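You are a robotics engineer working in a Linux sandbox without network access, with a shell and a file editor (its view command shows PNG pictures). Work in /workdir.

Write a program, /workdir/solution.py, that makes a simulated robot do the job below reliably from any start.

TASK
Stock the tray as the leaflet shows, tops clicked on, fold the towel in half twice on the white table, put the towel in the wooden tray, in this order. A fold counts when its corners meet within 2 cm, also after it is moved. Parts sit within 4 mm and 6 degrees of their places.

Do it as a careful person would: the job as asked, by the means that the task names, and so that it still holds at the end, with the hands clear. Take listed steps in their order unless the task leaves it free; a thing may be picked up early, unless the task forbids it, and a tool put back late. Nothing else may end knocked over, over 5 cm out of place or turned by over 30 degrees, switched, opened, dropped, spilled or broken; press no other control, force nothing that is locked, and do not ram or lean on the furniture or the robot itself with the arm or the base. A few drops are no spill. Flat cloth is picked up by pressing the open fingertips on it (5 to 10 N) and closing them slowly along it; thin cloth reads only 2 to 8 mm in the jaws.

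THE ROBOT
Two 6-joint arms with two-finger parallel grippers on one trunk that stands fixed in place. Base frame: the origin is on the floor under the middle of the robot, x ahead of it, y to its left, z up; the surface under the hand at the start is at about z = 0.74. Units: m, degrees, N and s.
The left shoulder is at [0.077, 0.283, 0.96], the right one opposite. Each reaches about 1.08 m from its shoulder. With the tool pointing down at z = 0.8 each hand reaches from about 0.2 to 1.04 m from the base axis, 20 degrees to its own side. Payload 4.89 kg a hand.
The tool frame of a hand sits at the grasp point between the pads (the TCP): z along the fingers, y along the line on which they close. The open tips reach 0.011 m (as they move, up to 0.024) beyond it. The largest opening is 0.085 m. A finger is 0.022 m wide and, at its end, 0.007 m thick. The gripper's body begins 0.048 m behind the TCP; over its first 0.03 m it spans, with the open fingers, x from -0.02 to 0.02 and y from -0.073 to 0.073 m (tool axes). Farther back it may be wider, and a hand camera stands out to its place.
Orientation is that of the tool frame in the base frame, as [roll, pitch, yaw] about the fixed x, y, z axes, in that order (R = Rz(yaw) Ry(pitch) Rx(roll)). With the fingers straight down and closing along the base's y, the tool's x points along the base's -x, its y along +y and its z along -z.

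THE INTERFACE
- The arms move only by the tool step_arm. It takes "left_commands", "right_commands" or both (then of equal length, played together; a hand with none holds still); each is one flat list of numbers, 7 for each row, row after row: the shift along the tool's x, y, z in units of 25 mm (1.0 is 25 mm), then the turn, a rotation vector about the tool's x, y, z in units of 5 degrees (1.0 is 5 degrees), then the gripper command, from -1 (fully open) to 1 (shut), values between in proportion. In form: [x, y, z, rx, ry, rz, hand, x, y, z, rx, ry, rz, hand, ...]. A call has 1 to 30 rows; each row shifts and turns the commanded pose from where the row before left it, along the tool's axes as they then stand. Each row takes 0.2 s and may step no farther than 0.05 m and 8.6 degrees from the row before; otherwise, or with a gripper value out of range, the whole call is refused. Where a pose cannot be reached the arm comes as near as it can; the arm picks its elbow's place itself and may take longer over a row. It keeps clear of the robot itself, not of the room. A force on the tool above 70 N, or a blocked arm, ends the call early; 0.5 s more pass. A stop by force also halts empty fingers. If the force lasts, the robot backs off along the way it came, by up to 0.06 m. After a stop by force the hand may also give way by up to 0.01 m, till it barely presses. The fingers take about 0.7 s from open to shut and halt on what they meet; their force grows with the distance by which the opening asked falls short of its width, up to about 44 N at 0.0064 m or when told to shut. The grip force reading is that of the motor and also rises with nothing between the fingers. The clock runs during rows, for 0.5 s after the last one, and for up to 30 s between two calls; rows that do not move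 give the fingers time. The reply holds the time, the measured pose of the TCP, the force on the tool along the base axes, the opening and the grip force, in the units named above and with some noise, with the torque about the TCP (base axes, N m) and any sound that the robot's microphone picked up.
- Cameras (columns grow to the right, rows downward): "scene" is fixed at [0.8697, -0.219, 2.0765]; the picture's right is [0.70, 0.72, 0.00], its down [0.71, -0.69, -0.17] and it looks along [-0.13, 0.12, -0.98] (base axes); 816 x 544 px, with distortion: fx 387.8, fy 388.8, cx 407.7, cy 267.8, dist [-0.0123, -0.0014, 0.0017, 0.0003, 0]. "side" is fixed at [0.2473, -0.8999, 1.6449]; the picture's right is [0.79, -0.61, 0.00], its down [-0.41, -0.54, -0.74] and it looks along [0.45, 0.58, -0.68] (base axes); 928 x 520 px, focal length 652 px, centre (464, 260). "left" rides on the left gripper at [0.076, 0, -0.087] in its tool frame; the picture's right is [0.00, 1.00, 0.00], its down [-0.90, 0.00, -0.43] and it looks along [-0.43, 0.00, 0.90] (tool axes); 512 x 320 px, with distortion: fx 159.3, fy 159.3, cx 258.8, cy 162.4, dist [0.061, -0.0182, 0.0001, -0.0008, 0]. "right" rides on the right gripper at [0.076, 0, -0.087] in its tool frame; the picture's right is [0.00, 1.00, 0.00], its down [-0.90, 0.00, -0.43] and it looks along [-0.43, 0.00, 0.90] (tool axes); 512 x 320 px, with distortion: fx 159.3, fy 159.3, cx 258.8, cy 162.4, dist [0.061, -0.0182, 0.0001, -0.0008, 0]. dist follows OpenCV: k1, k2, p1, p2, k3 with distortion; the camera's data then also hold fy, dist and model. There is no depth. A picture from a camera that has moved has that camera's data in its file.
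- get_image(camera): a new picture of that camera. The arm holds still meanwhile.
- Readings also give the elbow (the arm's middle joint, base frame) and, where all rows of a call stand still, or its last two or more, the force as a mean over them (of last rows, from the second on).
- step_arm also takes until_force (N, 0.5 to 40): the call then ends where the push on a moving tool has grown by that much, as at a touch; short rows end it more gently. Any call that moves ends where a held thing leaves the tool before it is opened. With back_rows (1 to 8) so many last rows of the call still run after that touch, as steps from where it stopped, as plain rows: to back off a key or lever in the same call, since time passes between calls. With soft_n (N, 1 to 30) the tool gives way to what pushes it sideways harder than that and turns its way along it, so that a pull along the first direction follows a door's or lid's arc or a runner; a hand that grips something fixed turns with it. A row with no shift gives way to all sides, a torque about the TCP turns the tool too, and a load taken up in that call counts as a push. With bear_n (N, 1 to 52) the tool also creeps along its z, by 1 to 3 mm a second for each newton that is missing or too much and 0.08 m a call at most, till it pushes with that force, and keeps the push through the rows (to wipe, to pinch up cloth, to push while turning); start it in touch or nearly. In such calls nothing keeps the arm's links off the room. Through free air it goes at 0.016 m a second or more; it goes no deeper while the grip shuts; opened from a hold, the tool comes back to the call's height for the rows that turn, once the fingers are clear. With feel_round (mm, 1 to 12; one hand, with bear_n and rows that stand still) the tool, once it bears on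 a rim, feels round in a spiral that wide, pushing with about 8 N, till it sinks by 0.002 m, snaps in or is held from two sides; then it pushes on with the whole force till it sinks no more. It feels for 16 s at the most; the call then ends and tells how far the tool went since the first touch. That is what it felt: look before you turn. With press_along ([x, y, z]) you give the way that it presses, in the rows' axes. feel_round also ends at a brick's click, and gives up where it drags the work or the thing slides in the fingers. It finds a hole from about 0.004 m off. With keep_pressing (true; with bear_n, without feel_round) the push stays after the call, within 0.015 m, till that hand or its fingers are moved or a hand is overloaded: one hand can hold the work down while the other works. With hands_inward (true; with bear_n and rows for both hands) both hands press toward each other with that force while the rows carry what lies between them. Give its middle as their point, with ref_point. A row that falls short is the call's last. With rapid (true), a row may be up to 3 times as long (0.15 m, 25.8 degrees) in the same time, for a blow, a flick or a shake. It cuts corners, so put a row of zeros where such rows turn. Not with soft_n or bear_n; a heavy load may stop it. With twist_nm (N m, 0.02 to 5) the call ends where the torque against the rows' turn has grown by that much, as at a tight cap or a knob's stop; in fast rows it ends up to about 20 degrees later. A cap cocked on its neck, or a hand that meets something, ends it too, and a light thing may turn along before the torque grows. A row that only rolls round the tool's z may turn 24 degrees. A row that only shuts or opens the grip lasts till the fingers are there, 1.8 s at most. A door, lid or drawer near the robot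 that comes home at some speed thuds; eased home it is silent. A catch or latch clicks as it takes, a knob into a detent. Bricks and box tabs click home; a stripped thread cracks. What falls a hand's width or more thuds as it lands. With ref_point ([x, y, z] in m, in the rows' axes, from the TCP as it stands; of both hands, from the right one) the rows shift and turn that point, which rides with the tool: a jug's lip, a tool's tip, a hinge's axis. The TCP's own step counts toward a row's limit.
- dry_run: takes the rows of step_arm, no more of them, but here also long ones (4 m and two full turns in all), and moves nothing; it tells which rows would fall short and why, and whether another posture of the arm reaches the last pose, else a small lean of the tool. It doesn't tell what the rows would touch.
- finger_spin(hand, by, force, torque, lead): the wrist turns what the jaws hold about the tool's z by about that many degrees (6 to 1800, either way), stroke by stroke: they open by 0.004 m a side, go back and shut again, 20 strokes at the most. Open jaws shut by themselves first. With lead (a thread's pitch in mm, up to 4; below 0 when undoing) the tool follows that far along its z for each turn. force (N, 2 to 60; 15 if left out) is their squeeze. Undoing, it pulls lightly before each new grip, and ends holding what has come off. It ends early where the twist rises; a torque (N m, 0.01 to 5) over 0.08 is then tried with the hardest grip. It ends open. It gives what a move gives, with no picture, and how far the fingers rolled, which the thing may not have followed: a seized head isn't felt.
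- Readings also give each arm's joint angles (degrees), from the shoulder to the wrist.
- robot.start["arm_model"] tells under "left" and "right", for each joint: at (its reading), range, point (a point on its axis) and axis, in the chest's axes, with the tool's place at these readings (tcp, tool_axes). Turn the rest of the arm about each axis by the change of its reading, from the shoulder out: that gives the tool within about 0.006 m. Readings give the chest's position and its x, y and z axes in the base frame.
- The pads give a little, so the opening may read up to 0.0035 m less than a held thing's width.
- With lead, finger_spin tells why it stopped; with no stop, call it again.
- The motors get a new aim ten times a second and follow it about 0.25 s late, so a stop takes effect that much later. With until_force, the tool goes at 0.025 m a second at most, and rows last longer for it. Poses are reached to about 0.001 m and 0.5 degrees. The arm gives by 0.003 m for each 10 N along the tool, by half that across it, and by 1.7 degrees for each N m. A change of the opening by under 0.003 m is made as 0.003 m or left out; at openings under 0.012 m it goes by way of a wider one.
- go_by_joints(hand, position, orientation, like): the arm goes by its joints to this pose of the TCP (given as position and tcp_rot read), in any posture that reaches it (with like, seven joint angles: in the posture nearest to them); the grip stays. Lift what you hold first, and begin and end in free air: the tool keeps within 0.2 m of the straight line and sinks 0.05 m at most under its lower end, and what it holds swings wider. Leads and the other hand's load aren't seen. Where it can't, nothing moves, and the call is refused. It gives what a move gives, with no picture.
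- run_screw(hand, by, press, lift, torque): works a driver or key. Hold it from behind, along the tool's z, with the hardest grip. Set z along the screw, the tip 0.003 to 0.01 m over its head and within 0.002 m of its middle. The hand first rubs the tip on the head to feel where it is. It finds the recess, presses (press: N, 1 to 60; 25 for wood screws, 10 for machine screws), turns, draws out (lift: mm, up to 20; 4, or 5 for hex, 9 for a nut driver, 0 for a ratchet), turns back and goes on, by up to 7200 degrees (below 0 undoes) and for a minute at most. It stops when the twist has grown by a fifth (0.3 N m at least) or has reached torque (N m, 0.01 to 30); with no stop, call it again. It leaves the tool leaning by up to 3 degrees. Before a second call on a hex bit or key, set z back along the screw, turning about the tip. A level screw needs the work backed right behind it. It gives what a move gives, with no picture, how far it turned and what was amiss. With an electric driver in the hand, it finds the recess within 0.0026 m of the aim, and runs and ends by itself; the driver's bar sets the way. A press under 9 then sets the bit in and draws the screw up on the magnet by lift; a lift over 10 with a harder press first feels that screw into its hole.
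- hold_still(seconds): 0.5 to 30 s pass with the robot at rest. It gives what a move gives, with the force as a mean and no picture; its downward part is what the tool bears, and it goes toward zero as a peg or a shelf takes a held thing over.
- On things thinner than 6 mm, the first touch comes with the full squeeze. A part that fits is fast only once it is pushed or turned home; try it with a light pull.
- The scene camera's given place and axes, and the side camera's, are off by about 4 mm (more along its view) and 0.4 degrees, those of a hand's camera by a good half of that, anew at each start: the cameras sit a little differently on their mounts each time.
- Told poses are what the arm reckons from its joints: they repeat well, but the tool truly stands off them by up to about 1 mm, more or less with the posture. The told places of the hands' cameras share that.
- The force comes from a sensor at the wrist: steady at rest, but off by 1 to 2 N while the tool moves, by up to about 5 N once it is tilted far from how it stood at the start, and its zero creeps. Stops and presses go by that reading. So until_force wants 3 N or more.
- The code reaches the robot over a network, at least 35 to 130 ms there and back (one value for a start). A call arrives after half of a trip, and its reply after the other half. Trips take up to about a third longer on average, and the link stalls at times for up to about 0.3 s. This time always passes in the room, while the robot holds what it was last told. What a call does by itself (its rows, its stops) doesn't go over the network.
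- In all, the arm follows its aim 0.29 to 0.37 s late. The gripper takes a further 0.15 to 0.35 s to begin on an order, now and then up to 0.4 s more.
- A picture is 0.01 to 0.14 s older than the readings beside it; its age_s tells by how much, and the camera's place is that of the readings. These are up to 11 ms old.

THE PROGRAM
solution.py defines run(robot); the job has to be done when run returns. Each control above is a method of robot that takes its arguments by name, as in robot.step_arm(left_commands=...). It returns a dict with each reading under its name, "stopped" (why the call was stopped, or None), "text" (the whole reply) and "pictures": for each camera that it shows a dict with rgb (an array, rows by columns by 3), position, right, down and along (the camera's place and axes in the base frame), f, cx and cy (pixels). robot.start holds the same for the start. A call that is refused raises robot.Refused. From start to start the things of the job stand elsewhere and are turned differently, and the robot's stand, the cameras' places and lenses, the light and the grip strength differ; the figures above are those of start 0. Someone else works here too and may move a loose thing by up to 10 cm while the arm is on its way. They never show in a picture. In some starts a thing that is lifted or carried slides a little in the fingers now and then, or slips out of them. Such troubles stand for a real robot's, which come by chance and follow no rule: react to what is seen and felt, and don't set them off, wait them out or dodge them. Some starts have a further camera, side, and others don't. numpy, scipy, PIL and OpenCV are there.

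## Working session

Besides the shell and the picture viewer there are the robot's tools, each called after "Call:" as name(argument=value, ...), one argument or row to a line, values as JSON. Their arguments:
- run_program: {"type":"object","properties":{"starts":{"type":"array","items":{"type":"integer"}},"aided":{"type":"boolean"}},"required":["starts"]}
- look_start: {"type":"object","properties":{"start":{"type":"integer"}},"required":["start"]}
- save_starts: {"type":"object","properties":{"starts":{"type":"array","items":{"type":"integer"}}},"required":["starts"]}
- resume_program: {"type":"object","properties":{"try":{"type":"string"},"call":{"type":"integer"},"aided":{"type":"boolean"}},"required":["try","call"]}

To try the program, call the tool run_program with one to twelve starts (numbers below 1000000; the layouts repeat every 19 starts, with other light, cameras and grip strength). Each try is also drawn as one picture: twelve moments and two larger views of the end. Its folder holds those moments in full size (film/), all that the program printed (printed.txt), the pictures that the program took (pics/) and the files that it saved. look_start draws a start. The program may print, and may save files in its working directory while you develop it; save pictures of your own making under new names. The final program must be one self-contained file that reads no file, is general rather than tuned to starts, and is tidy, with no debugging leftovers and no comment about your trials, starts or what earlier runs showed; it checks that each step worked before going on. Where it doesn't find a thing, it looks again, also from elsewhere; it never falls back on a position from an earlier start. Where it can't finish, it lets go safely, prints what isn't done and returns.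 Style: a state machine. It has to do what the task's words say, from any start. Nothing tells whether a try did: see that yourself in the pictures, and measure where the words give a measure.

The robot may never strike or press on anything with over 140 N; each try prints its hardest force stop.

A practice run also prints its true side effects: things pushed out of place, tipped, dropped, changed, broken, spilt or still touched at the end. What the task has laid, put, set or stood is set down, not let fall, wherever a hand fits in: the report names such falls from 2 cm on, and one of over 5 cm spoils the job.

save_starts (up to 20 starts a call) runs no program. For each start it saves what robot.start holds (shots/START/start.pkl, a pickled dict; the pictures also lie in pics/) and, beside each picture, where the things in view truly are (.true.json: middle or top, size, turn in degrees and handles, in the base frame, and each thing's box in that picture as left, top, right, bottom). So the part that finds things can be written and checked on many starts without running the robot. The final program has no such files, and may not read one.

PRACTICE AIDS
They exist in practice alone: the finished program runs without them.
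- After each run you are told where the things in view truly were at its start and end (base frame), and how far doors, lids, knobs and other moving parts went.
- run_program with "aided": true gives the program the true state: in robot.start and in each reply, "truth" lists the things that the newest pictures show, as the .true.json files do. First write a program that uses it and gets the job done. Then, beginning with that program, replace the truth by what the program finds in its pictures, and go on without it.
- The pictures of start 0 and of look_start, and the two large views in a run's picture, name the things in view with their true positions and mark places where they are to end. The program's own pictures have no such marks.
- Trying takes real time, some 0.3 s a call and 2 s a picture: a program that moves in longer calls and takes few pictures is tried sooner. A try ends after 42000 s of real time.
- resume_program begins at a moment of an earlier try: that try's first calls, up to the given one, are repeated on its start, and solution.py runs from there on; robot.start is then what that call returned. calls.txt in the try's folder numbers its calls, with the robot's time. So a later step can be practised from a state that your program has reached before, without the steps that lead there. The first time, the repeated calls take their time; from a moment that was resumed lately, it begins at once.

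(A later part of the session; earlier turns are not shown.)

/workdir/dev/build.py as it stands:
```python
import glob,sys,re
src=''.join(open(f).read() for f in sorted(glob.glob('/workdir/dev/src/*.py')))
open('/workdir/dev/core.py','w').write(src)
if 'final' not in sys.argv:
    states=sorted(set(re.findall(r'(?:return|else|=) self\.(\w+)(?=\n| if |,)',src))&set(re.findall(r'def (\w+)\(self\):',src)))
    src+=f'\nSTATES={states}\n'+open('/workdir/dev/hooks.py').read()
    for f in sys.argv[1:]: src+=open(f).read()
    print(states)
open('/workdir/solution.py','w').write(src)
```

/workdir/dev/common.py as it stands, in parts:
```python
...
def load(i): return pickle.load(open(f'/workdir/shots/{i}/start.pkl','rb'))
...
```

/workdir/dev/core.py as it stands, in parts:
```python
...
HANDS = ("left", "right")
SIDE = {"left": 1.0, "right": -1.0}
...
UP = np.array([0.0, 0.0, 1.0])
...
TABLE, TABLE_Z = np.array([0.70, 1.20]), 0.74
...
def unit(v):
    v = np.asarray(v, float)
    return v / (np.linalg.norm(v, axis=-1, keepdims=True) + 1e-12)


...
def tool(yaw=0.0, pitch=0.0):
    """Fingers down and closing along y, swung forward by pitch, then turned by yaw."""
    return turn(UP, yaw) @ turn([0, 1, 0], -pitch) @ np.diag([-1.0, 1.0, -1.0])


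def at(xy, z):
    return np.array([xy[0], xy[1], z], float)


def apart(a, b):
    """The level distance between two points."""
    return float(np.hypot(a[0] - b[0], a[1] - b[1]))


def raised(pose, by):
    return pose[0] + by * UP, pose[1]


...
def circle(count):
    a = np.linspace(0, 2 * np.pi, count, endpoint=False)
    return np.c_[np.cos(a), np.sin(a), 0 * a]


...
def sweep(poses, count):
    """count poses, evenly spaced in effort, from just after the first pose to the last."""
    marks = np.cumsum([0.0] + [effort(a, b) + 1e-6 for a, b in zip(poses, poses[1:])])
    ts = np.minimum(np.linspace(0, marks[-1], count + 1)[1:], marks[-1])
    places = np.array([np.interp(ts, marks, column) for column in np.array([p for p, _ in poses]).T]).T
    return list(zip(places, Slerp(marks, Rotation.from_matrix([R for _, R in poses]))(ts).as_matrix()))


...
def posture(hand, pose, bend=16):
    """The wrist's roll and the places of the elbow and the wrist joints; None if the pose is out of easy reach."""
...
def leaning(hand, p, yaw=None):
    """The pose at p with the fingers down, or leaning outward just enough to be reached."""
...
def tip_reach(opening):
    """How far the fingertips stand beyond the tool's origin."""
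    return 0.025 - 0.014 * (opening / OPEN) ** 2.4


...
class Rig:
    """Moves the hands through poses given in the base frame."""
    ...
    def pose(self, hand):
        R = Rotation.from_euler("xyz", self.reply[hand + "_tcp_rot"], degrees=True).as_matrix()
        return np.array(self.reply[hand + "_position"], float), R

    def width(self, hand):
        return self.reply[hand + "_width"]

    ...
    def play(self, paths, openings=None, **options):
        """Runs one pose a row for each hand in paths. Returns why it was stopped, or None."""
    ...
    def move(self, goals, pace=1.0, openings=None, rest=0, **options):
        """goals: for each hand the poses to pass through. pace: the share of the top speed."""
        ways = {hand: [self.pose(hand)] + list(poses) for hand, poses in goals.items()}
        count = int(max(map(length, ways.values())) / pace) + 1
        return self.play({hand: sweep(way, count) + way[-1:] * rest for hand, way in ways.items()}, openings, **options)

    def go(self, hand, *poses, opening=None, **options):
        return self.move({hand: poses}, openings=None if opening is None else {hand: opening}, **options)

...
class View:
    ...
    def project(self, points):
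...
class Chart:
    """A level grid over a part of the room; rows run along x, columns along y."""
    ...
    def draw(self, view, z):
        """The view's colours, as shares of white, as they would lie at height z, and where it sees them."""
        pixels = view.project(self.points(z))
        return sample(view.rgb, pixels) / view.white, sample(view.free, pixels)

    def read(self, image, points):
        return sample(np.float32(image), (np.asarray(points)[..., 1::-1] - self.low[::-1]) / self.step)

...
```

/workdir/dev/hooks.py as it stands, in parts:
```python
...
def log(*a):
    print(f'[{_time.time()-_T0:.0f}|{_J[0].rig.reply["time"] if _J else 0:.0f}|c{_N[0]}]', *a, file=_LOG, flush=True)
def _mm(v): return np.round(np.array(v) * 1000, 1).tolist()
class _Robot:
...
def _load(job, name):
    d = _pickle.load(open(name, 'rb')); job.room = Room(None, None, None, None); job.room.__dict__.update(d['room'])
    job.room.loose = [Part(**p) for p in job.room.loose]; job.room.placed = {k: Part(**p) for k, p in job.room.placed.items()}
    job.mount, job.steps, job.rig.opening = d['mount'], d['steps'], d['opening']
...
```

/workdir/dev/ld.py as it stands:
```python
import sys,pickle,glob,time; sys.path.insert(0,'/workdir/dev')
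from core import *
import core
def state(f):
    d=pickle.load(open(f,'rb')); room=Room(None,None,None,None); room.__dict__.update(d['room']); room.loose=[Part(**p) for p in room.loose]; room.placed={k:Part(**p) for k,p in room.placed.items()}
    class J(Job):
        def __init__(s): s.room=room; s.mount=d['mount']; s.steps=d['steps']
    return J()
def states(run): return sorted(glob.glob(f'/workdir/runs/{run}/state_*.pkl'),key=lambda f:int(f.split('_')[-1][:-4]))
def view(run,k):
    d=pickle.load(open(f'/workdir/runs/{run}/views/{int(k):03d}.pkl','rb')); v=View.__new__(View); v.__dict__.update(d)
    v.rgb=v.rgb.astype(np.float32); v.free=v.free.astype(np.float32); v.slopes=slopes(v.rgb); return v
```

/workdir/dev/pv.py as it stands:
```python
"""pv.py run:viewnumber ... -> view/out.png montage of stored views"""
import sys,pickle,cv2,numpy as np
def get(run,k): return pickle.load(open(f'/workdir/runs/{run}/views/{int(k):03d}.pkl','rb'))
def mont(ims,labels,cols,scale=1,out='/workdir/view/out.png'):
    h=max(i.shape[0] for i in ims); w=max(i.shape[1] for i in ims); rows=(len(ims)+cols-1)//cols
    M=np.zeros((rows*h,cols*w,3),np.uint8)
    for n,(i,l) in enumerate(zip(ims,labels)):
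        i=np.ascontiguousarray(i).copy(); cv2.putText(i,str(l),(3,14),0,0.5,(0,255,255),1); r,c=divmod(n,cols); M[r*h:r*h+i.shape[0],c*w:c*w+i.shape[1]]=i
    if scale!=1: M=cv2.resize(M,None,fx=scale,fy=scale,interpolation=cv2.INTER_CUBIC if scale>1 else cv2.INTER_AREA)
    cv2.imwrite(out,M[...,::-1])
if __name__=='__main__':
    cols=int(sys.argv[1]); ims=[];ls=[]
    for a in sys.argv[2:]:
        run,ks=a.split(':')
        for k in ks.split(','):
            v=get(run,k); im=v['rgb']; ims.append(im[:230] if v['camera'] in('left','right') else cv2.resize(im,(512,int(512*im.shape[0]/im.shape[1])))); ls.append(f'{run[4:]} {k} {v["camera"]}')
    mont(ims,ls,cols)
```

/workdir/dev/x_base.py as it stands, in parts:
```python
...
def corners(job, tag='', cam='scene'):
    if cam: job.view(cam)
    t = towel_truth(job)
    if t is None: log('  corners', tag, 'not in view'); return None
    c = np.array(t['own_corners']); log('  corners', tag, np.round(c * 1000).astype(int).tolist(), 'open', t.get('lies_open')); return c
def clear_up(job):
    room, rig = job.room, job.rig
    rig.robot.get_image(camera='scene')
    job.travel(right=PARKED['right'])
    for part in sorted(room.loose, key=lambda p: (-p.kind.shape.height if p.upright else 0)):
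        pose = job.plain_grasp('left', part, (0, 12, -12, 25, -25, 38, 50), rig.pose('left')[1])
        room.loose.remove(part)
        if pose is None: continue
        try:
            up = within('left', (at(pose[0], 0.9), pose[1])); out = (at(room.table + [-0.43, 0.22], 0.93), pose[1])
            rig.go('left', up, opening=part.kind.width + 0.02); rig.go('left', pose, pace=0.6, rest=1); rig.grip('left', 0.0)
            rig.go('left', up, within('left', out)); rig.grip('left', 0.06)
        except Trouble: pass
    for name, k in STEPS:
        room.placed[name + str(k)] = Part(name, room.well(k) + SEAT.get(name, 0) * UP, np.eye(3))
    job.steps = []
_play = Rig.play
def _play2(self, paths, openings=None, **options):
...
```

View /workdir/view/out.png

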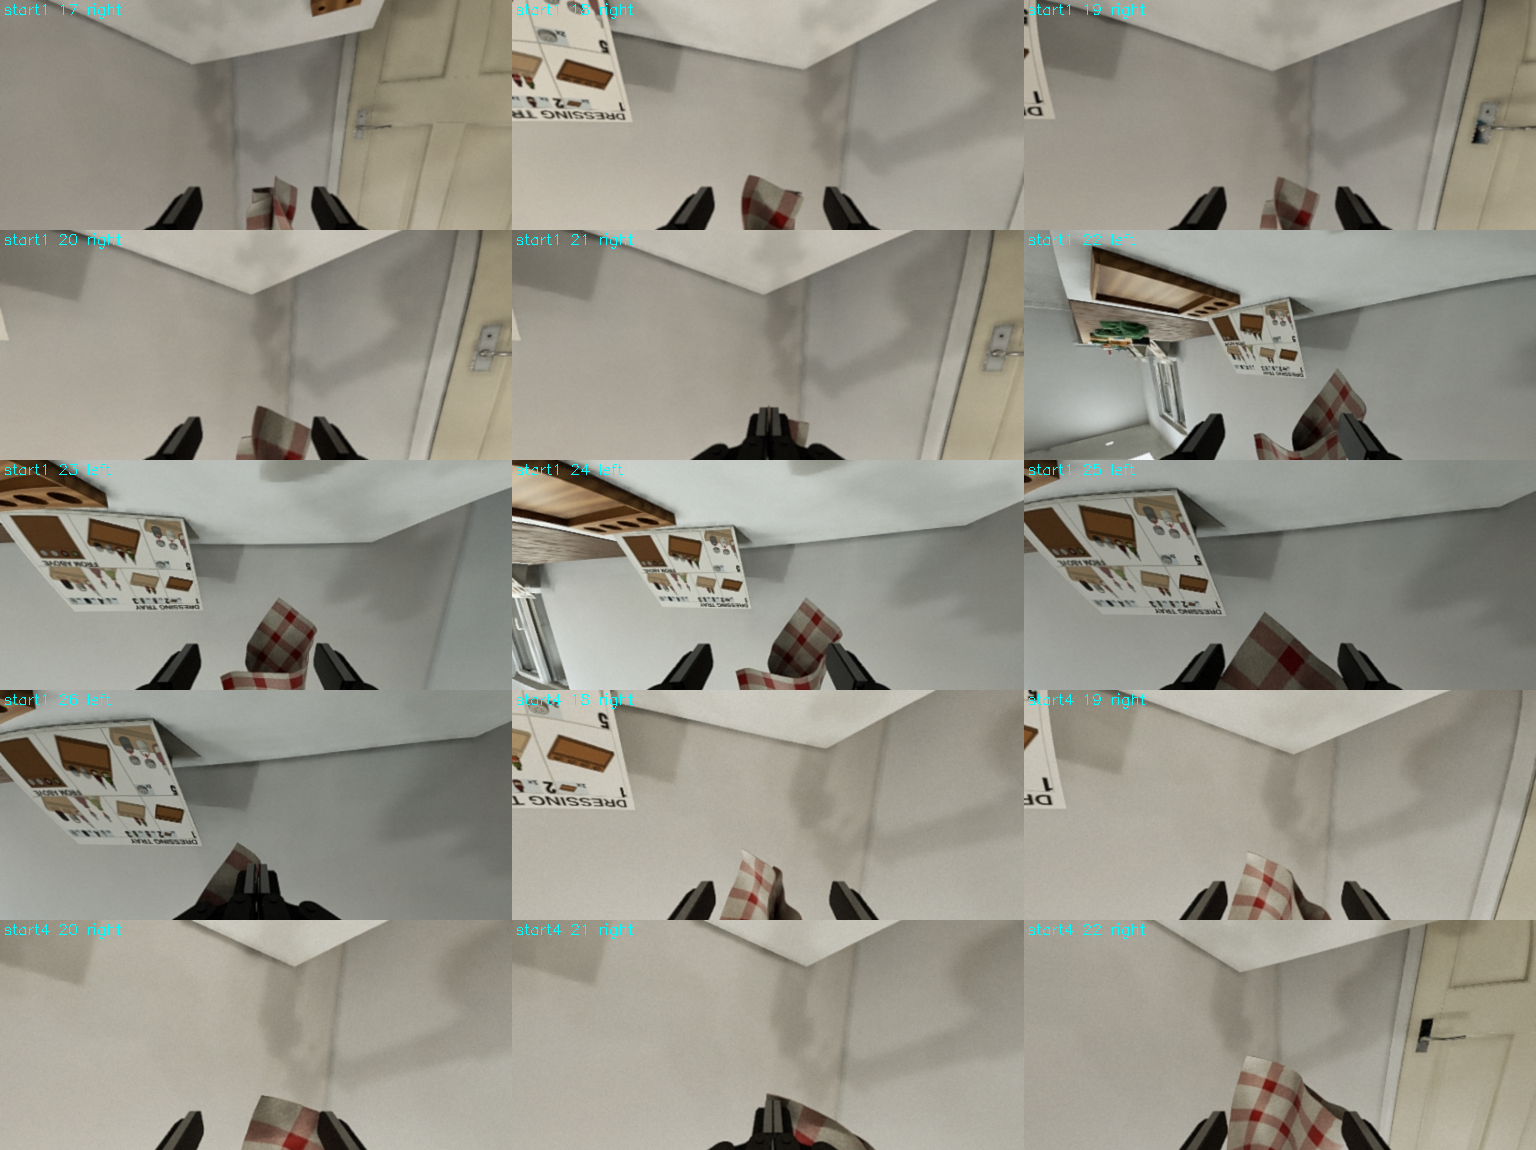

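```bash
cd /workdir && cat > dev/crop.py <<'E'
"""crop.py cols size run:k,k ... -> view/out.png ; crops round the towel's true corners"""
import sys; sys.path.insert(0,'/workdir/dev')
from pv import *
import ld
cols=int(sys.argv[1]); S=int(sys.argv[2]); ims=[];ls=[]
for a in sys.argv[3:]:
    run,ks=a.split(':')
    for k in ks.split(','):
        v=ld.view(run,k); im=v.rgb.astype(np.uint8); t=[t for t in (v.truth or []) if t['name']=='towel']
        px=None
        if t:
            px=v.project(np.array(t[0]['own_corners'])); q=np.clip(px,0,[im.shape[1],im.shape[0]]); (l,tp),(r,b)=q.min(0),q.max(0); cx,cy=(l+r)/2,(tp+b)/2; h=max(r-l,b-tp,120)/2*1.25
        else: cx,cy,h=im.shape[1]/2,im.shape[0]/2,im.shape[1]/2
        M=np.array([[S/2/h,0,S/2-cx*S/2/h],[0,S/2/h,S/2-cy*S/2/h]]); o=cv2.warpAffine(im,M,(S,S),flags=cv2.INTER_CUBIC)
        if px is not None:
            for i,p in enumerate(px@M[:,:2].T+M[:,2]): cv2.circle(o,tuple(int(x) for x in p),3,(0,255,0),1); cv2.putText(o,str(i),(int(p[0])+4,int(p[1])),0,.4,(0,255,0),1)
        ims.append(o); ls.append(f'{run[4:]} {k} {v.camera}')
mont(ims,ls,cols)
E
python dev/crop.py 4 380 008_start1:27,28,29,31 008_start0:30,31,32 008_start11:30,31,32 008_start12:50,52
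```

```text
(no output)
```

View /workdir/view/out.png

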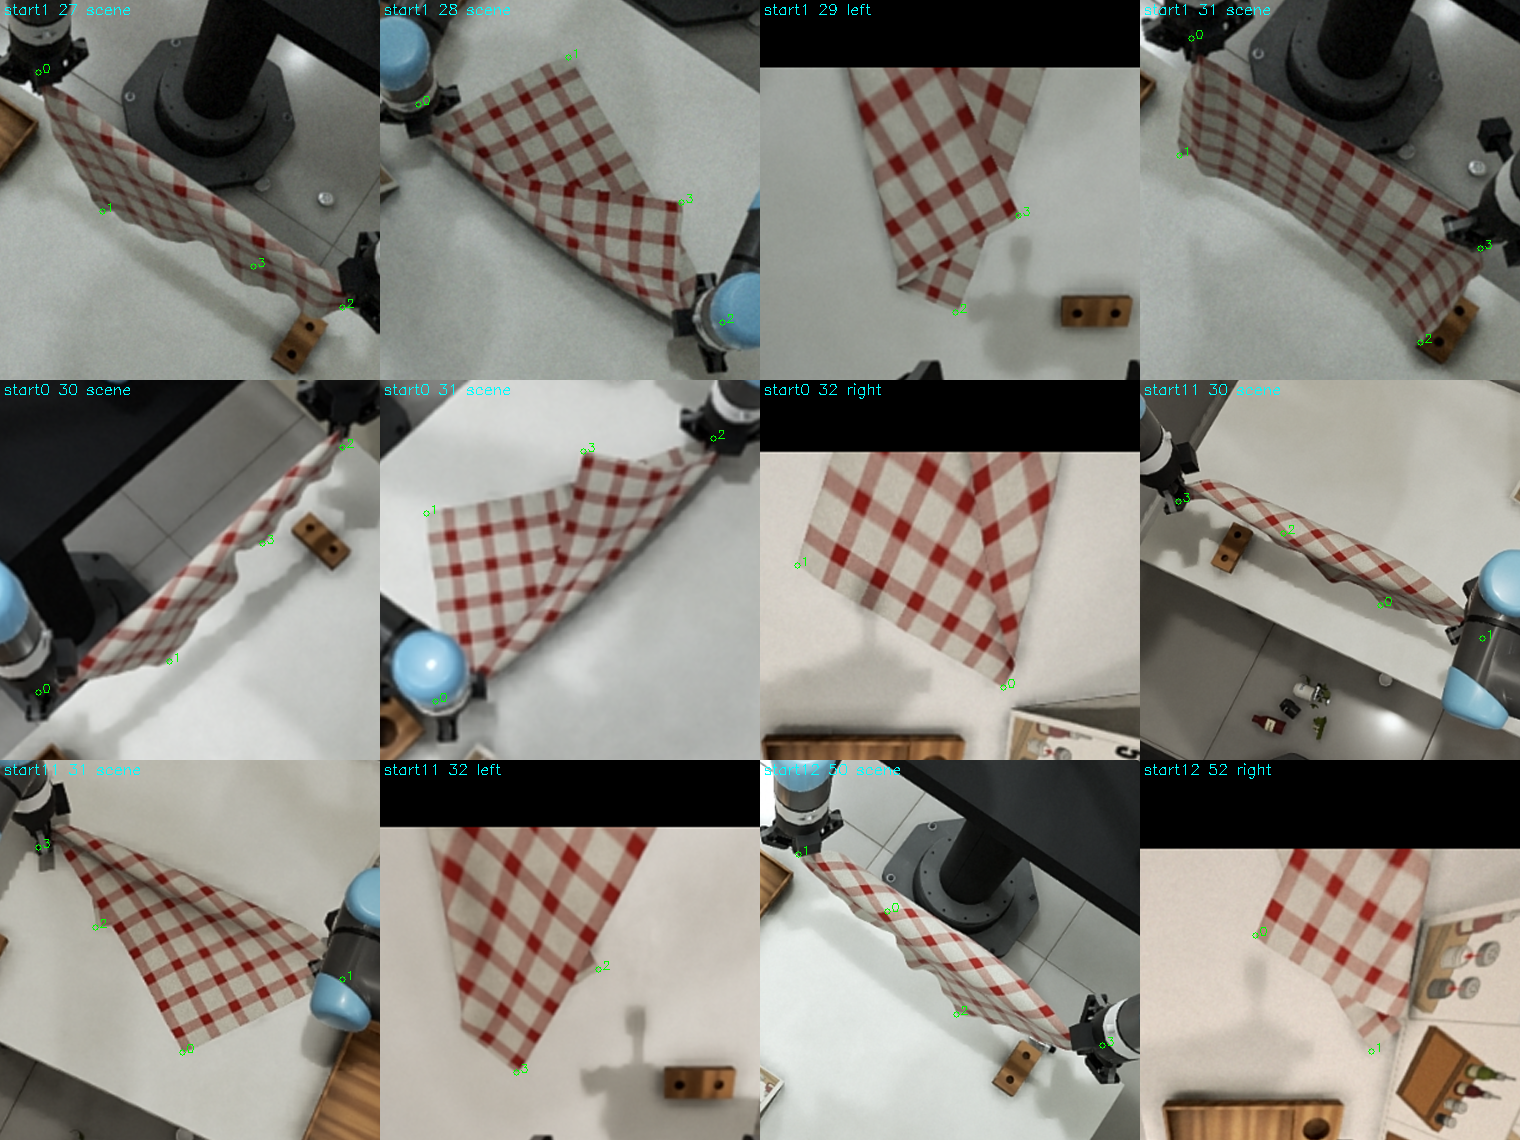

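```bash
cd /workdir && python - <<'E'
import sys; sys.path.insert(0,'dev')
from ld import *
import pv
ims=[]
for k in (33,34,35):
    v=view('008_start1',k); ch=Chart((.6,-.06),(.93,.47),0.0005)
    c,seen=ch.draw(v,0.742); ims.append(np.uint8(np.clip(c*200,0,255))[::-1,::-1])
ims.append(cv2.resize(view('008_start1',32).rgb.astype(np.uint8)[170:390,250:600],None,fx=3,fy=3,interpolation=cv2.INTER_CUBIC))
pv.mont(ims,[33,34,35,32],2,0.75)
E
```

```text
(no output)
```

View /workdir/view/out.png

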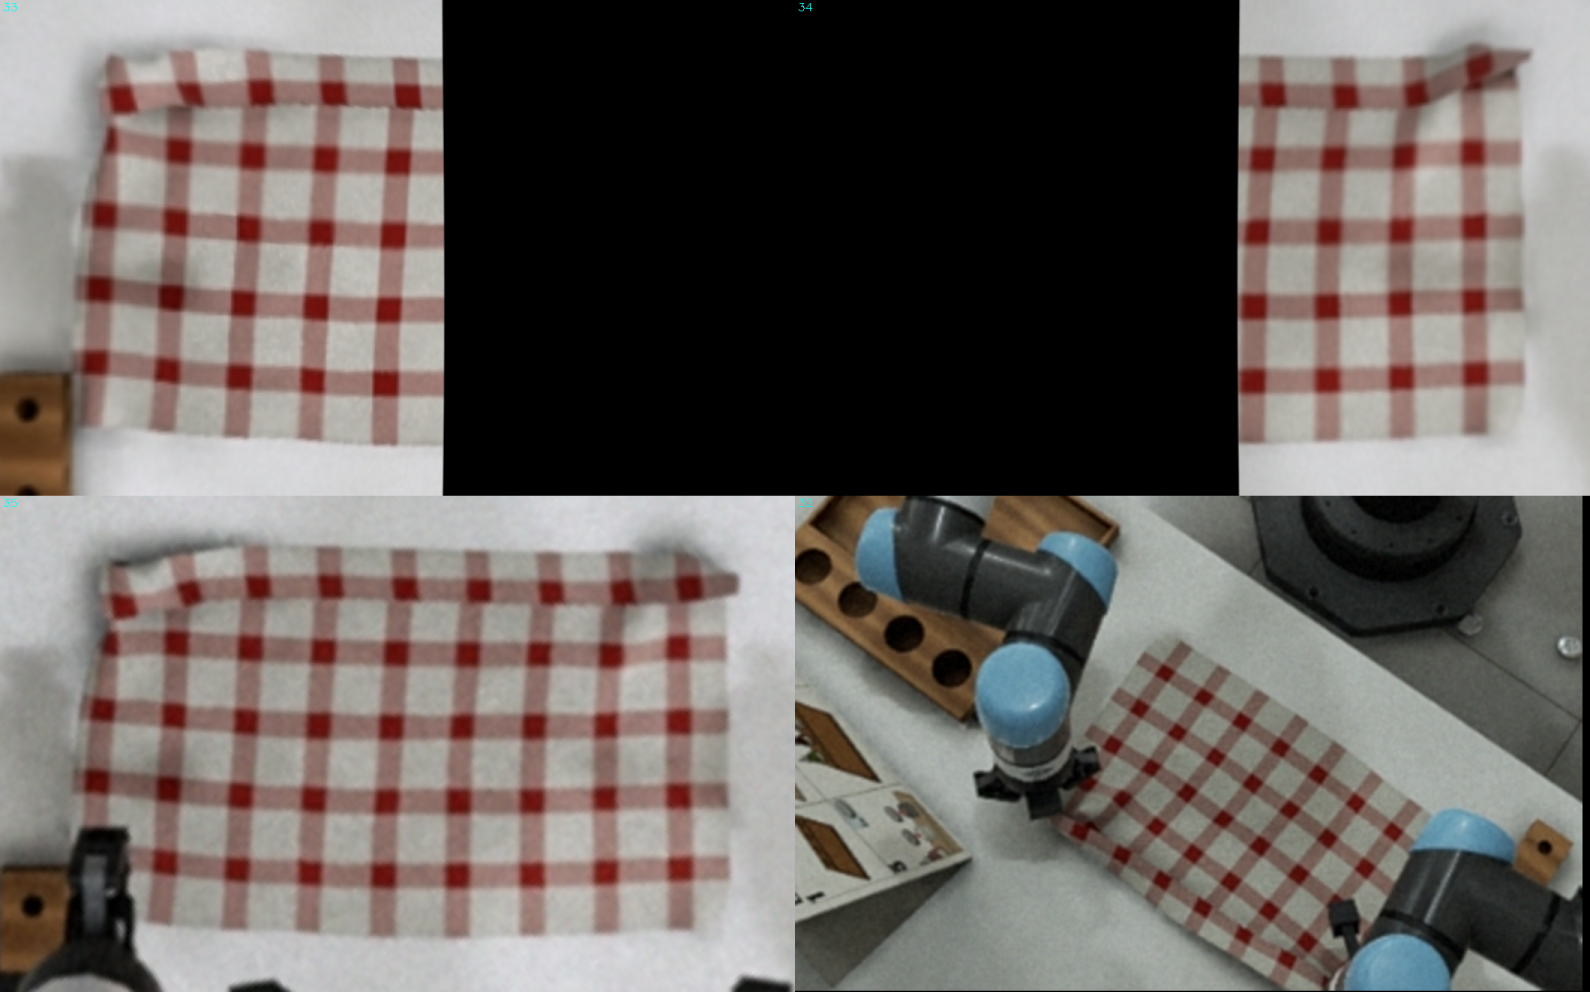

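```bash
cd /workdir
ls runs/008_start1/*.pkl; tail -3 runs/008_start1/calls.txt; python - <<'E'
s=open('/workdir/dev/x_base.py').read()
a=s.index('def clear_up'); b=s.index('_play = Rig.play')
open('/workdir/dev/x_base.py','w').write(s[:a]+s[b:])
E
cat > dev/x_lib.py <<'E'

LONG, SHORT = 0.436, 0.293
X, Y = np.eye(3)[:2]
class Exp(Job):
    def spot(self, dx, dy, z): return at(self.room.table + [dx, dy], z)
    def holds(self, hand): return self.rig.width(hand) > 0.0007
    def both(self, *stages, **o): return self.rig.move({h: [s[h] for s in stages] for h in stages[0]}, **o)
    def overlook(self, tag, dy=0.14, spread=0.13, dx=-0.2):
        self.rig.move({h: [raised(self.rig.pose(h), max(0, 0.86 - self.rig.pose(h)[0][2])), leaning(h, self.spot(dx, dy + spread * SIDE[h], 0.96), 0)] for h in HANDS}, rest=1)
        self.view('left'); return corners(self, tag, 'right')
    def tips(self, point, R, opening=0.0):
        return point - R[:, 2] * tip_reach(opening) + (0.011 * abs(R[2, 0]) + opening / 2 * abs(R[2, 1])) * UP, R
    def pinch(self, hand, outer, inward, opening, R, force=7, rows=6):
        rig, inward = self.rig, unit(at(inward, 0))
        p = self.tips(at(outer, TABLE_Z) + inward * opening / 2, R, opening)[0]
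        now = rig.pose(hand)
        rig.go(hand, raised(now, max(0, 0.81 - now[0][2])), (p + 0.05 * UP, R), (p + 0.012 * UP, R), opening=opening, rest=1)
        rig.go(hand, (p - 0.006 * UP, R), pace=0.06, until_force=4)
        p = rig.pose(hand)[0]
        rig.play({hand: [(p, R)] * 2 + sweep([(p, R), (p + inward * opening / 2, R)], rows) + [(p + inward * opening / 2, R)] * 2},
                 {hand: np.r_[opening, opening, np.linspace(opening, 0, rows + 1)[1:], 0, 0]}, bear_n=force, press_along=(-R[2]).tolist())
        log('  pinch', hand, _mm(rig.width(hand)), 'at', _mm(rig.pose(hand)[0]))
        return self.holds(hand)
    def tip(self, hand):
        p, R = self.rig.pose(hand); return p + R[:, 2] * tip_reach(0)
def begin(robot, state):
    job = Exp(_Robot(robot)); _J.append(job); _load(job, state)
    job.rig.opening = {h: job.rig.width(h) if job.rig.width(h) > 0.012 else 0.0 for h in HANDS}
    return job
def run(robot):
    try: main(robot)
    except Exception:
        log(_tb.format_exc()); print(_tb.format_exc()[-300:])
E
cat > dev/x_t2.py <<'E'
def main(robot):
    job = begin(robot, '/workdir/runs/008_start1/state_63.pkl'); rig = job.rig
    c = corners(job, 'begin')
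    near = {'right': c[1], 'left': c[2]}; op = {'right': 0.024, 'left': 0.034}
    for h in HANDS:
        for k in range(2):
            if job.pinch(h, near[h] + 0.007 * X - 0.013 * SIDE[h] * Y, -SIDE[h] * Y, op[h], tool(0)): break
            op[h] += 0.01
        corners(job, 'pinched', h)
    gap = apart(rig.pose('left')[0], rig.pose('right')[0]); y = job.room.table[1] + 0.125
    def stage(dx, z, pitch): return {h: job.tips(at([job.room.table[0] + dx, y + gap / 2 * SIDE[h]], TABLE_Z + z), tool(0, pitch)) for h in HANDS}
    job.both(stage(-0.22, 0.08, 0), stage(-0.12, 0.25, 10), stage(-0.04, 0.33, 20), pace=0.5, rest=2)
    corners(job, 'hanging'); job.view('left'); job.view('right')
    job.both(stage(-0.04, 0.29, 20), stage(-0.16, 0.15, 15), stage(-0.25, 0.04, 5), stage(-0.30, 0.003, 0), pace=0.35, rest=1)
    corners(job, 'laid', 'left'); job.view('right')
    rig.play({h: sweep([rig.pose(h), (rig.pose(h)[0] + SIDE[h] * Y * op[h] / 2, rig.pose(h)[1])], 4) for h in HANDS}, {h: np.linspace(0.01, op[h], 4) for h in HANDS})
    corners(job, 'opened', 'left'); job.view('right')
    job.overlook('flat'); job.view('scene')
E
python dev/build.py dev/x_base.py dev/x_lib.py dev/x_t2.py >/dev/null
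```

```text
runs/008_start1/state_121.pkl
runs/008_start1/state_63.pkl
119 258.4 s get_image
120 258.5 s get_image
121 258.6 s get_image
```

Call:
resume_program(
  try="008_start1",
  call=121,
  aided=true,
)

```text
start 1: the program ran to its end; ended at 304 s after 29 calls; force stops 0; side effects: pourer on the floor; cruet vinegar on the floor; pourer on the floor; shaker salt on the floor; shaker top1 on the floor; shaker top2 on the floor; picture: runs/009_start1/film.png
truly, at the start (base frame, m): oil cruet middle [0.703, 0.537, 0.791], turned 29.0 degrees; vinegar cruet middle [0.661, 0.291, 0.791], turned 114.0 degrees; salt shaker middle [0.627, 0.528, 0.77], turned 64.0 degrees; pepper shaker middle [0.926, 0.526, 0.77], turned -91.0 degrees; pourer middle [0.669, 0.357, 0.75], turned -114.0 degrees; pourer middle [0.566, 0.343, 0.75], turned 164.0 degrees; shaker top middle [0.793, 0.456, 0.748], turned 33.0 degrees; shaker top middle [0.874, 0.35, 0.748], turned -27.0 degrees; towel middle [0.723, 0.095, 0.76], its own corners [[0.738, -0.029, 0.741], [0.795, 0.055, 0.741], [0.803, 0.218, 0.741], [0.573, 0.114, 0.742]], 29% lying open; white table top [0.884, 0.03, 0.74], turned -90.0 degrees; wooden tray top [0.685, -0.265, 0.746], turned -90.0 degrees; pourer holder middle [0.634, 0.445, 0.75], turned -90.0 degrees; wooden tray middle [0.719, -0.265, 0.753], turned -90.0 degrees
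truly, at the end (base frame, m): oil cruet middle [-7.75, 0.7, -59.949], turned 13.0 degrees; vinegar cruet middle [0.433, 0.185, 0.021], turned -177.0 degrees; salt shaker middle [0.484, 0.259, 0.032], turned 49.0 degrees; pepper shaker middle [-7.75, 3.698, -59.97], turned -91.0 degrees; pourer middle [0.67, 0.132, 0.011], turned -101.0 degrees; pourer middle [0.516, 0.037, 0.011], turned 135.0 degrees; shaker top middle [0.019, 0.398, 0.008], turned 3.0 degrees; shaker top middle [0.087, 0.235, 0.009], turned -52.0 degrees; towel middle [0.72, 0.154, 0.745], its own corners [[0.821, -0.067, 0.746], [0.604, -0.034, 0.741], [0.595, 0.307, 0.741], [0.825, 0.371, 0.741]], 82% lying open; white table top [0.884, 0.03, 0.74], turned -90.0 degrees; wooden tray top [0.685, -0.265, 0.746], turned -90.0 degrees; pourer holder middle [0.634, 0.445, 0.75], turned -90.0 degrees; wooden tray middle [0.719, -0.265, 0.753], turned -90.0 degrees; leaflet middle [1.025, -0.247, 0.873], turned -99.0 degrees
```

```bash
cd /workdir; ls runs | tail -3; d=$(ls -d runs/009*); cut -c1-230 $d/log.txt
```

```text
008_start15
008_start4
009_start1
[1199|259|c1]     view 1 scene
[1199|259|c1]   corners begin [[871, -13, 785], [644, -12, 741], [650, 422, 743], [851, 399, 758]] open 0.85
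[1206|259|c2]     step_arm 13  L [656.8, 391.5, 774.8] F[-0.5, 0.0, 0.3] w33.9 
[1206|262|c2]     WARN left unreachable 0 gap 0.010 arms 0.269
[1215|262|c3]     step_arm 7 {'until_force': 4} L [656.7, 392.7, 764.9] F[0.4, 0.3, 1.4] w33.9 
[1229|264|c4]     step_arm 10 {'bear_n': 7} L [657.8, 376.5, 765.2] F[-0.3, 1.8, 7.0] w0.0 
[1229|267|c4]   pinch left 0.0 at [657.8, 376.5, 765.2]
[1234|267|c5]     step_arm 3  L [655.0, 385.9, 771.0] F[-0.1, -0.1, 0.8] w44.1 
[1234|268|c5]     WARN left unreachable 0 gap 0.009 arms 0.266
[1241|268|c6]     step_arm 6 {'until_force': 4} L [657.2, 387.3, 763.5] F[-0.2, -0.1, 1.9] w44.1 
[1262|270|c7]     step_arm 10 {'bear_n': 7} L [657.4, 364.3, 765.5] F[-0.7, -1.2, 6.8] w2.3 
[1262|274|c7]   pinch left 2.3 at [657.4, 364.3, 765.5]
[1263|274|c8]     view 2 left
[1263|274|c8]   corners pinched [[869, -22, 754], [639, -8, 741], [649, 378, 741], [836, 400, 759]] open 0.82
[1282|274|c9]     step_arm 13  R [650.7, 12.7, 776.6] F[-0.9, -0.1, 0.6] w24.2 
[1293|277|c10]     step_arm 7 {'until_force': 4} R [651.2, 12.9, 765.5] F[-0.6, -0.1, 1.4] w24.2 
[1308|279|c11]     step_arm 10 {'bear_n': 7} R [652.1, 24.6, 765.1] F[-1.5, -1.9, 7.7] w0.0 
[1308|282|c11]   pinch right 0.0 at [652.1, 24.6, 765.1]
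[1315|282|c12]     step_arm 3  R [650.1, 18.7, 772.2] F[0.1, 0.2, 0.2] w33.9 
[1325|283|c13]     step_arm 6 {'until_force': 4} R [650.9, 17.9, 764.6] F[-0.6, 0.2, 1.9] w34.3 
[1346|285|c14]     step_arm 10 {'bear_n': 7} R [651.0, 35.0, 765.5] F[-0.6, -2.5, 6.6] w2.3 
[1346|288|c14]   pinch right 2.3 at [651.0, 35.0, 765.5]
[1347|288|c15]     view 3 right
[1347|288|c15]   corners pinched [[844, -29, 746], [639, 17, 741], [648, 379, 741], [843, 396, 769]] open 0.78
[1380|288|c16]     step_arm 19  L [853.4, 320.0, 1096.7] F[-0.2, -0.5, -0.9] w2.3 R [854.7, -8.8, 1092.8] F[-0.7, 0.2, -0.2] w2.3 
[1382|292|c17]     view 4 scene
[1382|292|c17]   corners hanging [[884, -55, 839], [861, -13, 1050], [853, 331, 1055], [873, 358, 852]] open 0.24
[1383|292|c18]     view 5 left
[1384|292|c19]     view 6 right
[1429|292|c20]     step_arm 27  L [602.0, 318.6, 768.5] F[0.1, 0.4, 1.5] w2.3 R [602.5, -10.9, 767.8] F[-0.3, -0.4, 0.6] w2.3 
[1430|299|c21]     view 7 left
[1430|299|c21]   corners laid [[821, -67, 746], [609, -12, 741], [600, 318, 741], [825, 371, 741]] open 0.8
[1431|299|c22]     view 8 right
[1441|299|c23]     step_arm 4  L [601.9, 340.5, 767.9] F[0.1, -0.2, 0.2] w44.5 R [602.9, -27.4, 767.8] F[-0.9, 0.3, 0.3] w34.3 
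[1442|301|c24]     view 9 left
[1442|301|c24]   corners opened [[821, -67, 746], [604, -34, 741], [595, 307, 741], [825, 371, 741]] open 0.82
[1443|301|c25]     view 10 right
[1447|301|c26]     step_arm 7  L [702.2, 299.5, 960.1] F[-0.6, 0.0, -0.2] w44.5 R [700.4, 40.3, 959.8] F[-0.3, 0.2, 0.1] w34.3 
[1448|303|c27]     view 11 left
[1449|303|c28]     view 12 right
[1449|303|c28]   corners flat [[821, -67, 746], [604, -34, 741], [595, 307, 741], [825, 371, 741]] open 0.82
[1450|303|c29]     view 13 scene
```

```bash
cd /workdir && cat > dev/top.py <<'E'
"""top.py cols run:k+k,k ... -> rectified top views (x up, y left) round the towel"""
import sys; sys.path.insert(0,'/workdir/dev')
from ld import *
import pv,os
def top(run,ks,z=0.743,step=0.001,size=(.42,.6)):
    vs=[view(run,k) for k in ks.split('+')]; t=[t for v in vs for t in (v.truth or []) if t['name']=='towel']
    c=np.array(t[0]['own_corners']); m=(c.min(0)+c.max(0))[:2]/2; size=np.maximum(np.ptp(c,axis=0)[:2]+.1,.3)
    ch=Chart(m-size/2,m+size/2,step); tot=0;W=1e-9
    for v in vs:
        col,seen=ch.draw(v,z); w=(seen+1e-4)*(col.sum(2)>0)*np.exp(-(np.linalg.norm(ch.xy-v.position[:2],axis=-1)/.07)**2/4); tot=tot+col*w[...,None]; W=W+w[...,None]
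    im=np.ascontiguousarray(np.uint8(np.clip(tot/W*200,0,255))[::-1,::-1])
    for i,p in enumerate(c):
        q=((p[:2]-ch.low)/step); q=(int(im.shape[1]-1-q[1]),int(im.shape[0]-1-q[0])); cv2.circle(im,q,3,(0,160,0),1); cv2.putText(im,str(i),(q[0]+4,q[1]+(i-1)*6),0,.4,(0,160,0),1)
    return im
if __name__=='__main__':
    ims=[];ls=[]
    for a in sys.argv[2:]:
        run,ks=a.split(':')
        for k in ks.split(','): ims.append(top(run,k,step=float(os.environ.get('STEP',.001)))); ls.append(f'{run} {k}')
    pv.mont(ims,ls,int(sys.argv[1]))
E
python - <<'E'
import sys; sys.path.insert(0,'/workdir/dev')
from top import *
R='009_start1'
ims=[cv2.resize(view(R,k).rgb.astype(np.uint8)[100:280,128:384],None,fx=2,fy=2,interpolation=cv2.INTER_CUBIC) for k in (2,3,5,6,7,8,9,10)]+[top(R,'11+12',step=.0011)]
pv.mont(ims,[2,3,5,6,7,8,9,10,'end'],3)
E
```

```text
(no output)
```

View /workdir/view/out.png

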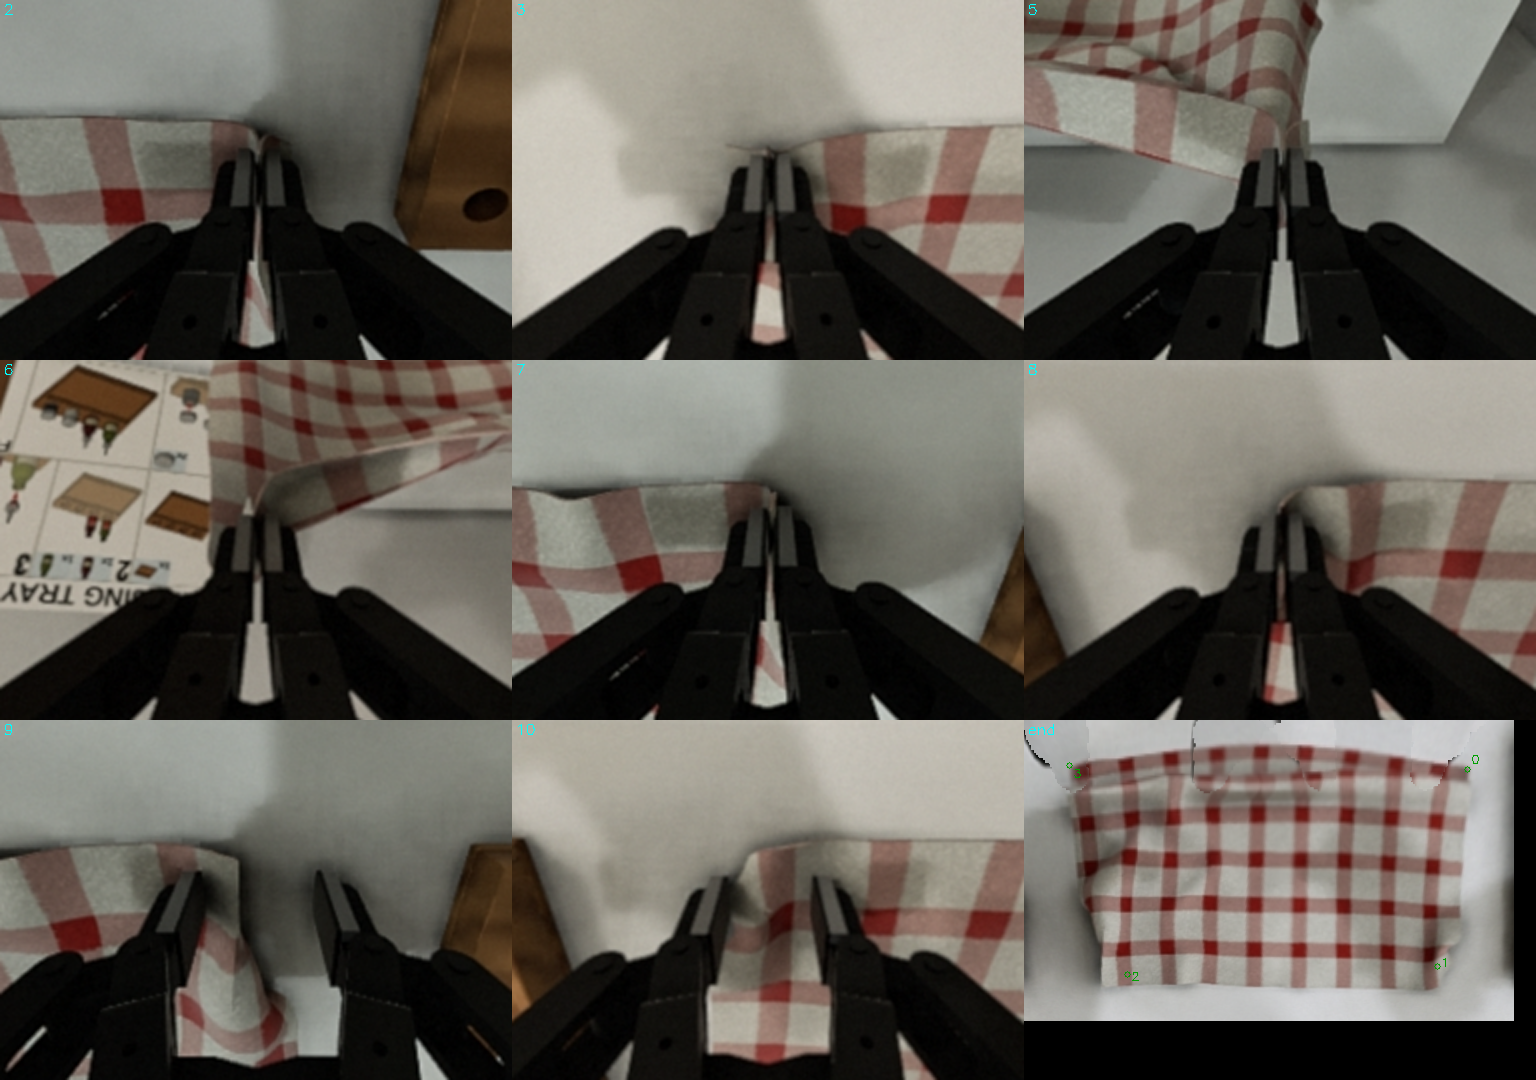

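```bash
cd /workdir
python - <<'E'
import sys,pickle; sys.path.insert(0,'dev')
from ld import *
s=pickle.load(open('shots/0/start.pkl','rb')); print([ (j['range']) for j in s['arm_model']['left']['joints']] if 'joints' in s['arm_model']['left'] else s['arm_model']['left'])
X,Y=np.eye(3)[:2]
def face(side,alpha,beta,flip=1):
    b=np.array([np.cos(np.radians(beta)),0,-np.sin(np.radians(beta))]); n=np.array([-b[2],0,b[0]])
    z=np.cos(np.radians(alpha))*b-side*np.sin(np.radians(alpha))*Y; y=flip*n
    return np.c_[np.cross(y,z),y,z]
for x0,y0 in [(.734,-.02),(.734,-.12),(.784,.03),(.934,-.07),(.884,.03)]:
    for hand,side,dy in (('left',1,.30),('right',-1,-.115),('left',-1,-.115),('right',1,.30)):
        out=[]
        for flip in (1,-1):
            o=''
            for beta in (30,45,60,90):
                for alpha in (-30,0,15,30,45,60,75):
                    R=face(side,alpha,beta,flip); p=np.array([x0-.35,y0+dy,.745])-R[:,2]*.025
                    o+='.' if posture(hand,(p,R),10) else 'x'
                o+=' '
            out.append(o+('cam up' if face(side,45,45,flip)[2,0]>0 else 'cam dn'))
        print(x0,y0,hand,side,*out,sep=' | ')
E
```

```text
{'at': [-7.21, 12.04, 0.0, 88.57, 100.62, 90.05, -7.21], 'range': [[-170.0, 170.0], [-95.0, 112.0], [0.0, 0.0], [2.0, 164.0], [-66.0, 273.0], [-170.0, 170.0], [-175.0, 175.0]], 'point': [[0.06, 0.42, 0.0], [0.0773, 0.2831, 0.0], [0.0773, 0.2831, 0.0], [0.1488, 0.4242, 0.4157], [0.5311, 0.4726, 0.3435], [0.547, 0.3466, 0.3435], [0.6462, 0.3592, 0.2435]], 'axis': [[0.0, 0.0, -1.0], [-0.1255, 0.9921, 0.0], [0.0, 0.0, 0.0], [-0.1255, 0.9921, 0.0], [0.1255, -0.9921, 0.0], [0.9921, 0.1255, 0.0001], [0.0, -0.0009, 1.0]], 'slides': [False, False, False, False, False, False, False], 'tcp': [0.6462, 0.3593, 0.1015], 'tool_axes':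 [[-1.0, -0.0001, 0.0], [-0.0001, 1.0, 0.0009], [0.0, 0.0009, -1.0]]}
0.734 | -0.02 | left | 1 | .xxxxx. xxxxxx. xxxxxx. ..xxx.. cam dn | .xxxxx. xxxxxx. xxxxxx. ..xxx.. cam up
0.734 | -0.02 | right | -1 | .xxxxxx .xxxxxx .xxxxxx ....xx. cam up | .xxxxxx .xxxxxx .xxxxxx ....xx. cam dn
0.734 | -0.02 | left | -1 | ......x ......x ......x ......x cam up | ...x..x ...x..x ....xxx ......x cam dn
0.734 | -0.02 | right | 1 | ..x.xxx ...xxxx ...xxxx ....xxx cam dn | ....xxx ....xxx ....xxx ....xxx cam up
0.734 | -0.12 | left | 1 | .xxxxxx .xxxxxx .xxxxxx ...xxx. cam dn | .xxxxxx .xxxxxx .xxxxxx ...xxx. cam up
0.734 | -0.12 | right | -1 | .xxxxx. .xxxxx. .xxxxx. ..xxxx. cam up | .xxxxx. .xxxxx. .xxxxxx ..xxxx. cam dn
0.734 | -0.12 | left | -1 | .....xx .....xx .....xx ....xxx cam up | ..x..xx ...x.xx ...xxxx ....xxx cam dn
0.734 | -0.12 | right | 1 | ......x ...x..x ...xx.x .....xx cam dn | ......x ......x ......x .....xx cam up
0.784 | 0.03 | left | 1 | xxxxxx. xxxxxx. xxxxxx. ....... cam dn | xxxxxx. xxxxxx. xxxxx.. ....... cam up
0.784 | 0.03 | right | -1 | ..xxxxx ....x.x ....x.x ......x cam up | ..xxxxx ....x.x ....x.x ......x cam dn
0.784 | 0.03 | left | -1 | ....... ....... ....... ....... cam up | ...x... ...xx.. ....xx. ......x cam dn
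0.784 | 0.03 | right | 1 | ....xxx ...xxxx ...xxxx ...xxxx cam dn | ....xxx ....xxx ...xxxx ...xxxx cam up
0.934 | -0.07 | left | 1 | ..xx.xx ......x ......x ....... cam dn | ..xx.xx ......x ....... ....... cam up
0.934 | -0.07 | right | -1 | ..xx.xx ......x ......x ....... cam up | ..xx.xx ......x ......x ....... cam dn
0.934 | -0.07 | left | -1 | .....xx .....xx .....xx ....xxx cam up | .....xx ....xxx ....xxx ....xxx cam dn
0.934 | -0.07 | right | 1 | ...xxxx ....xxx ....xxx ...xxxx cam dn | ....xxx ....xxx ....xxx ...xxxx cam up
0.884 | 0.03 | left | 1 | .xxx... .xxx.x. ......x ....... cam dn | .xxx... .xxx... ....... ....... cam up
0.884 | 0.03 | right | -1 | ...xx.x ......x ......x ......x cam up | ...xx.x ......x ......x ......x cam dn
0.884 | 0.03 | left | -1 | ......x ......x ......x ......x cam up | ......x ....x.x .....xx ......x cam dn
0.884 | 0.03 | right | 1 | ...xxxx ...xxxx ...xxxx ..xxxxx cam dn | ...xxxx ...xxxx ...xxxx ..xxxxx cam up
```

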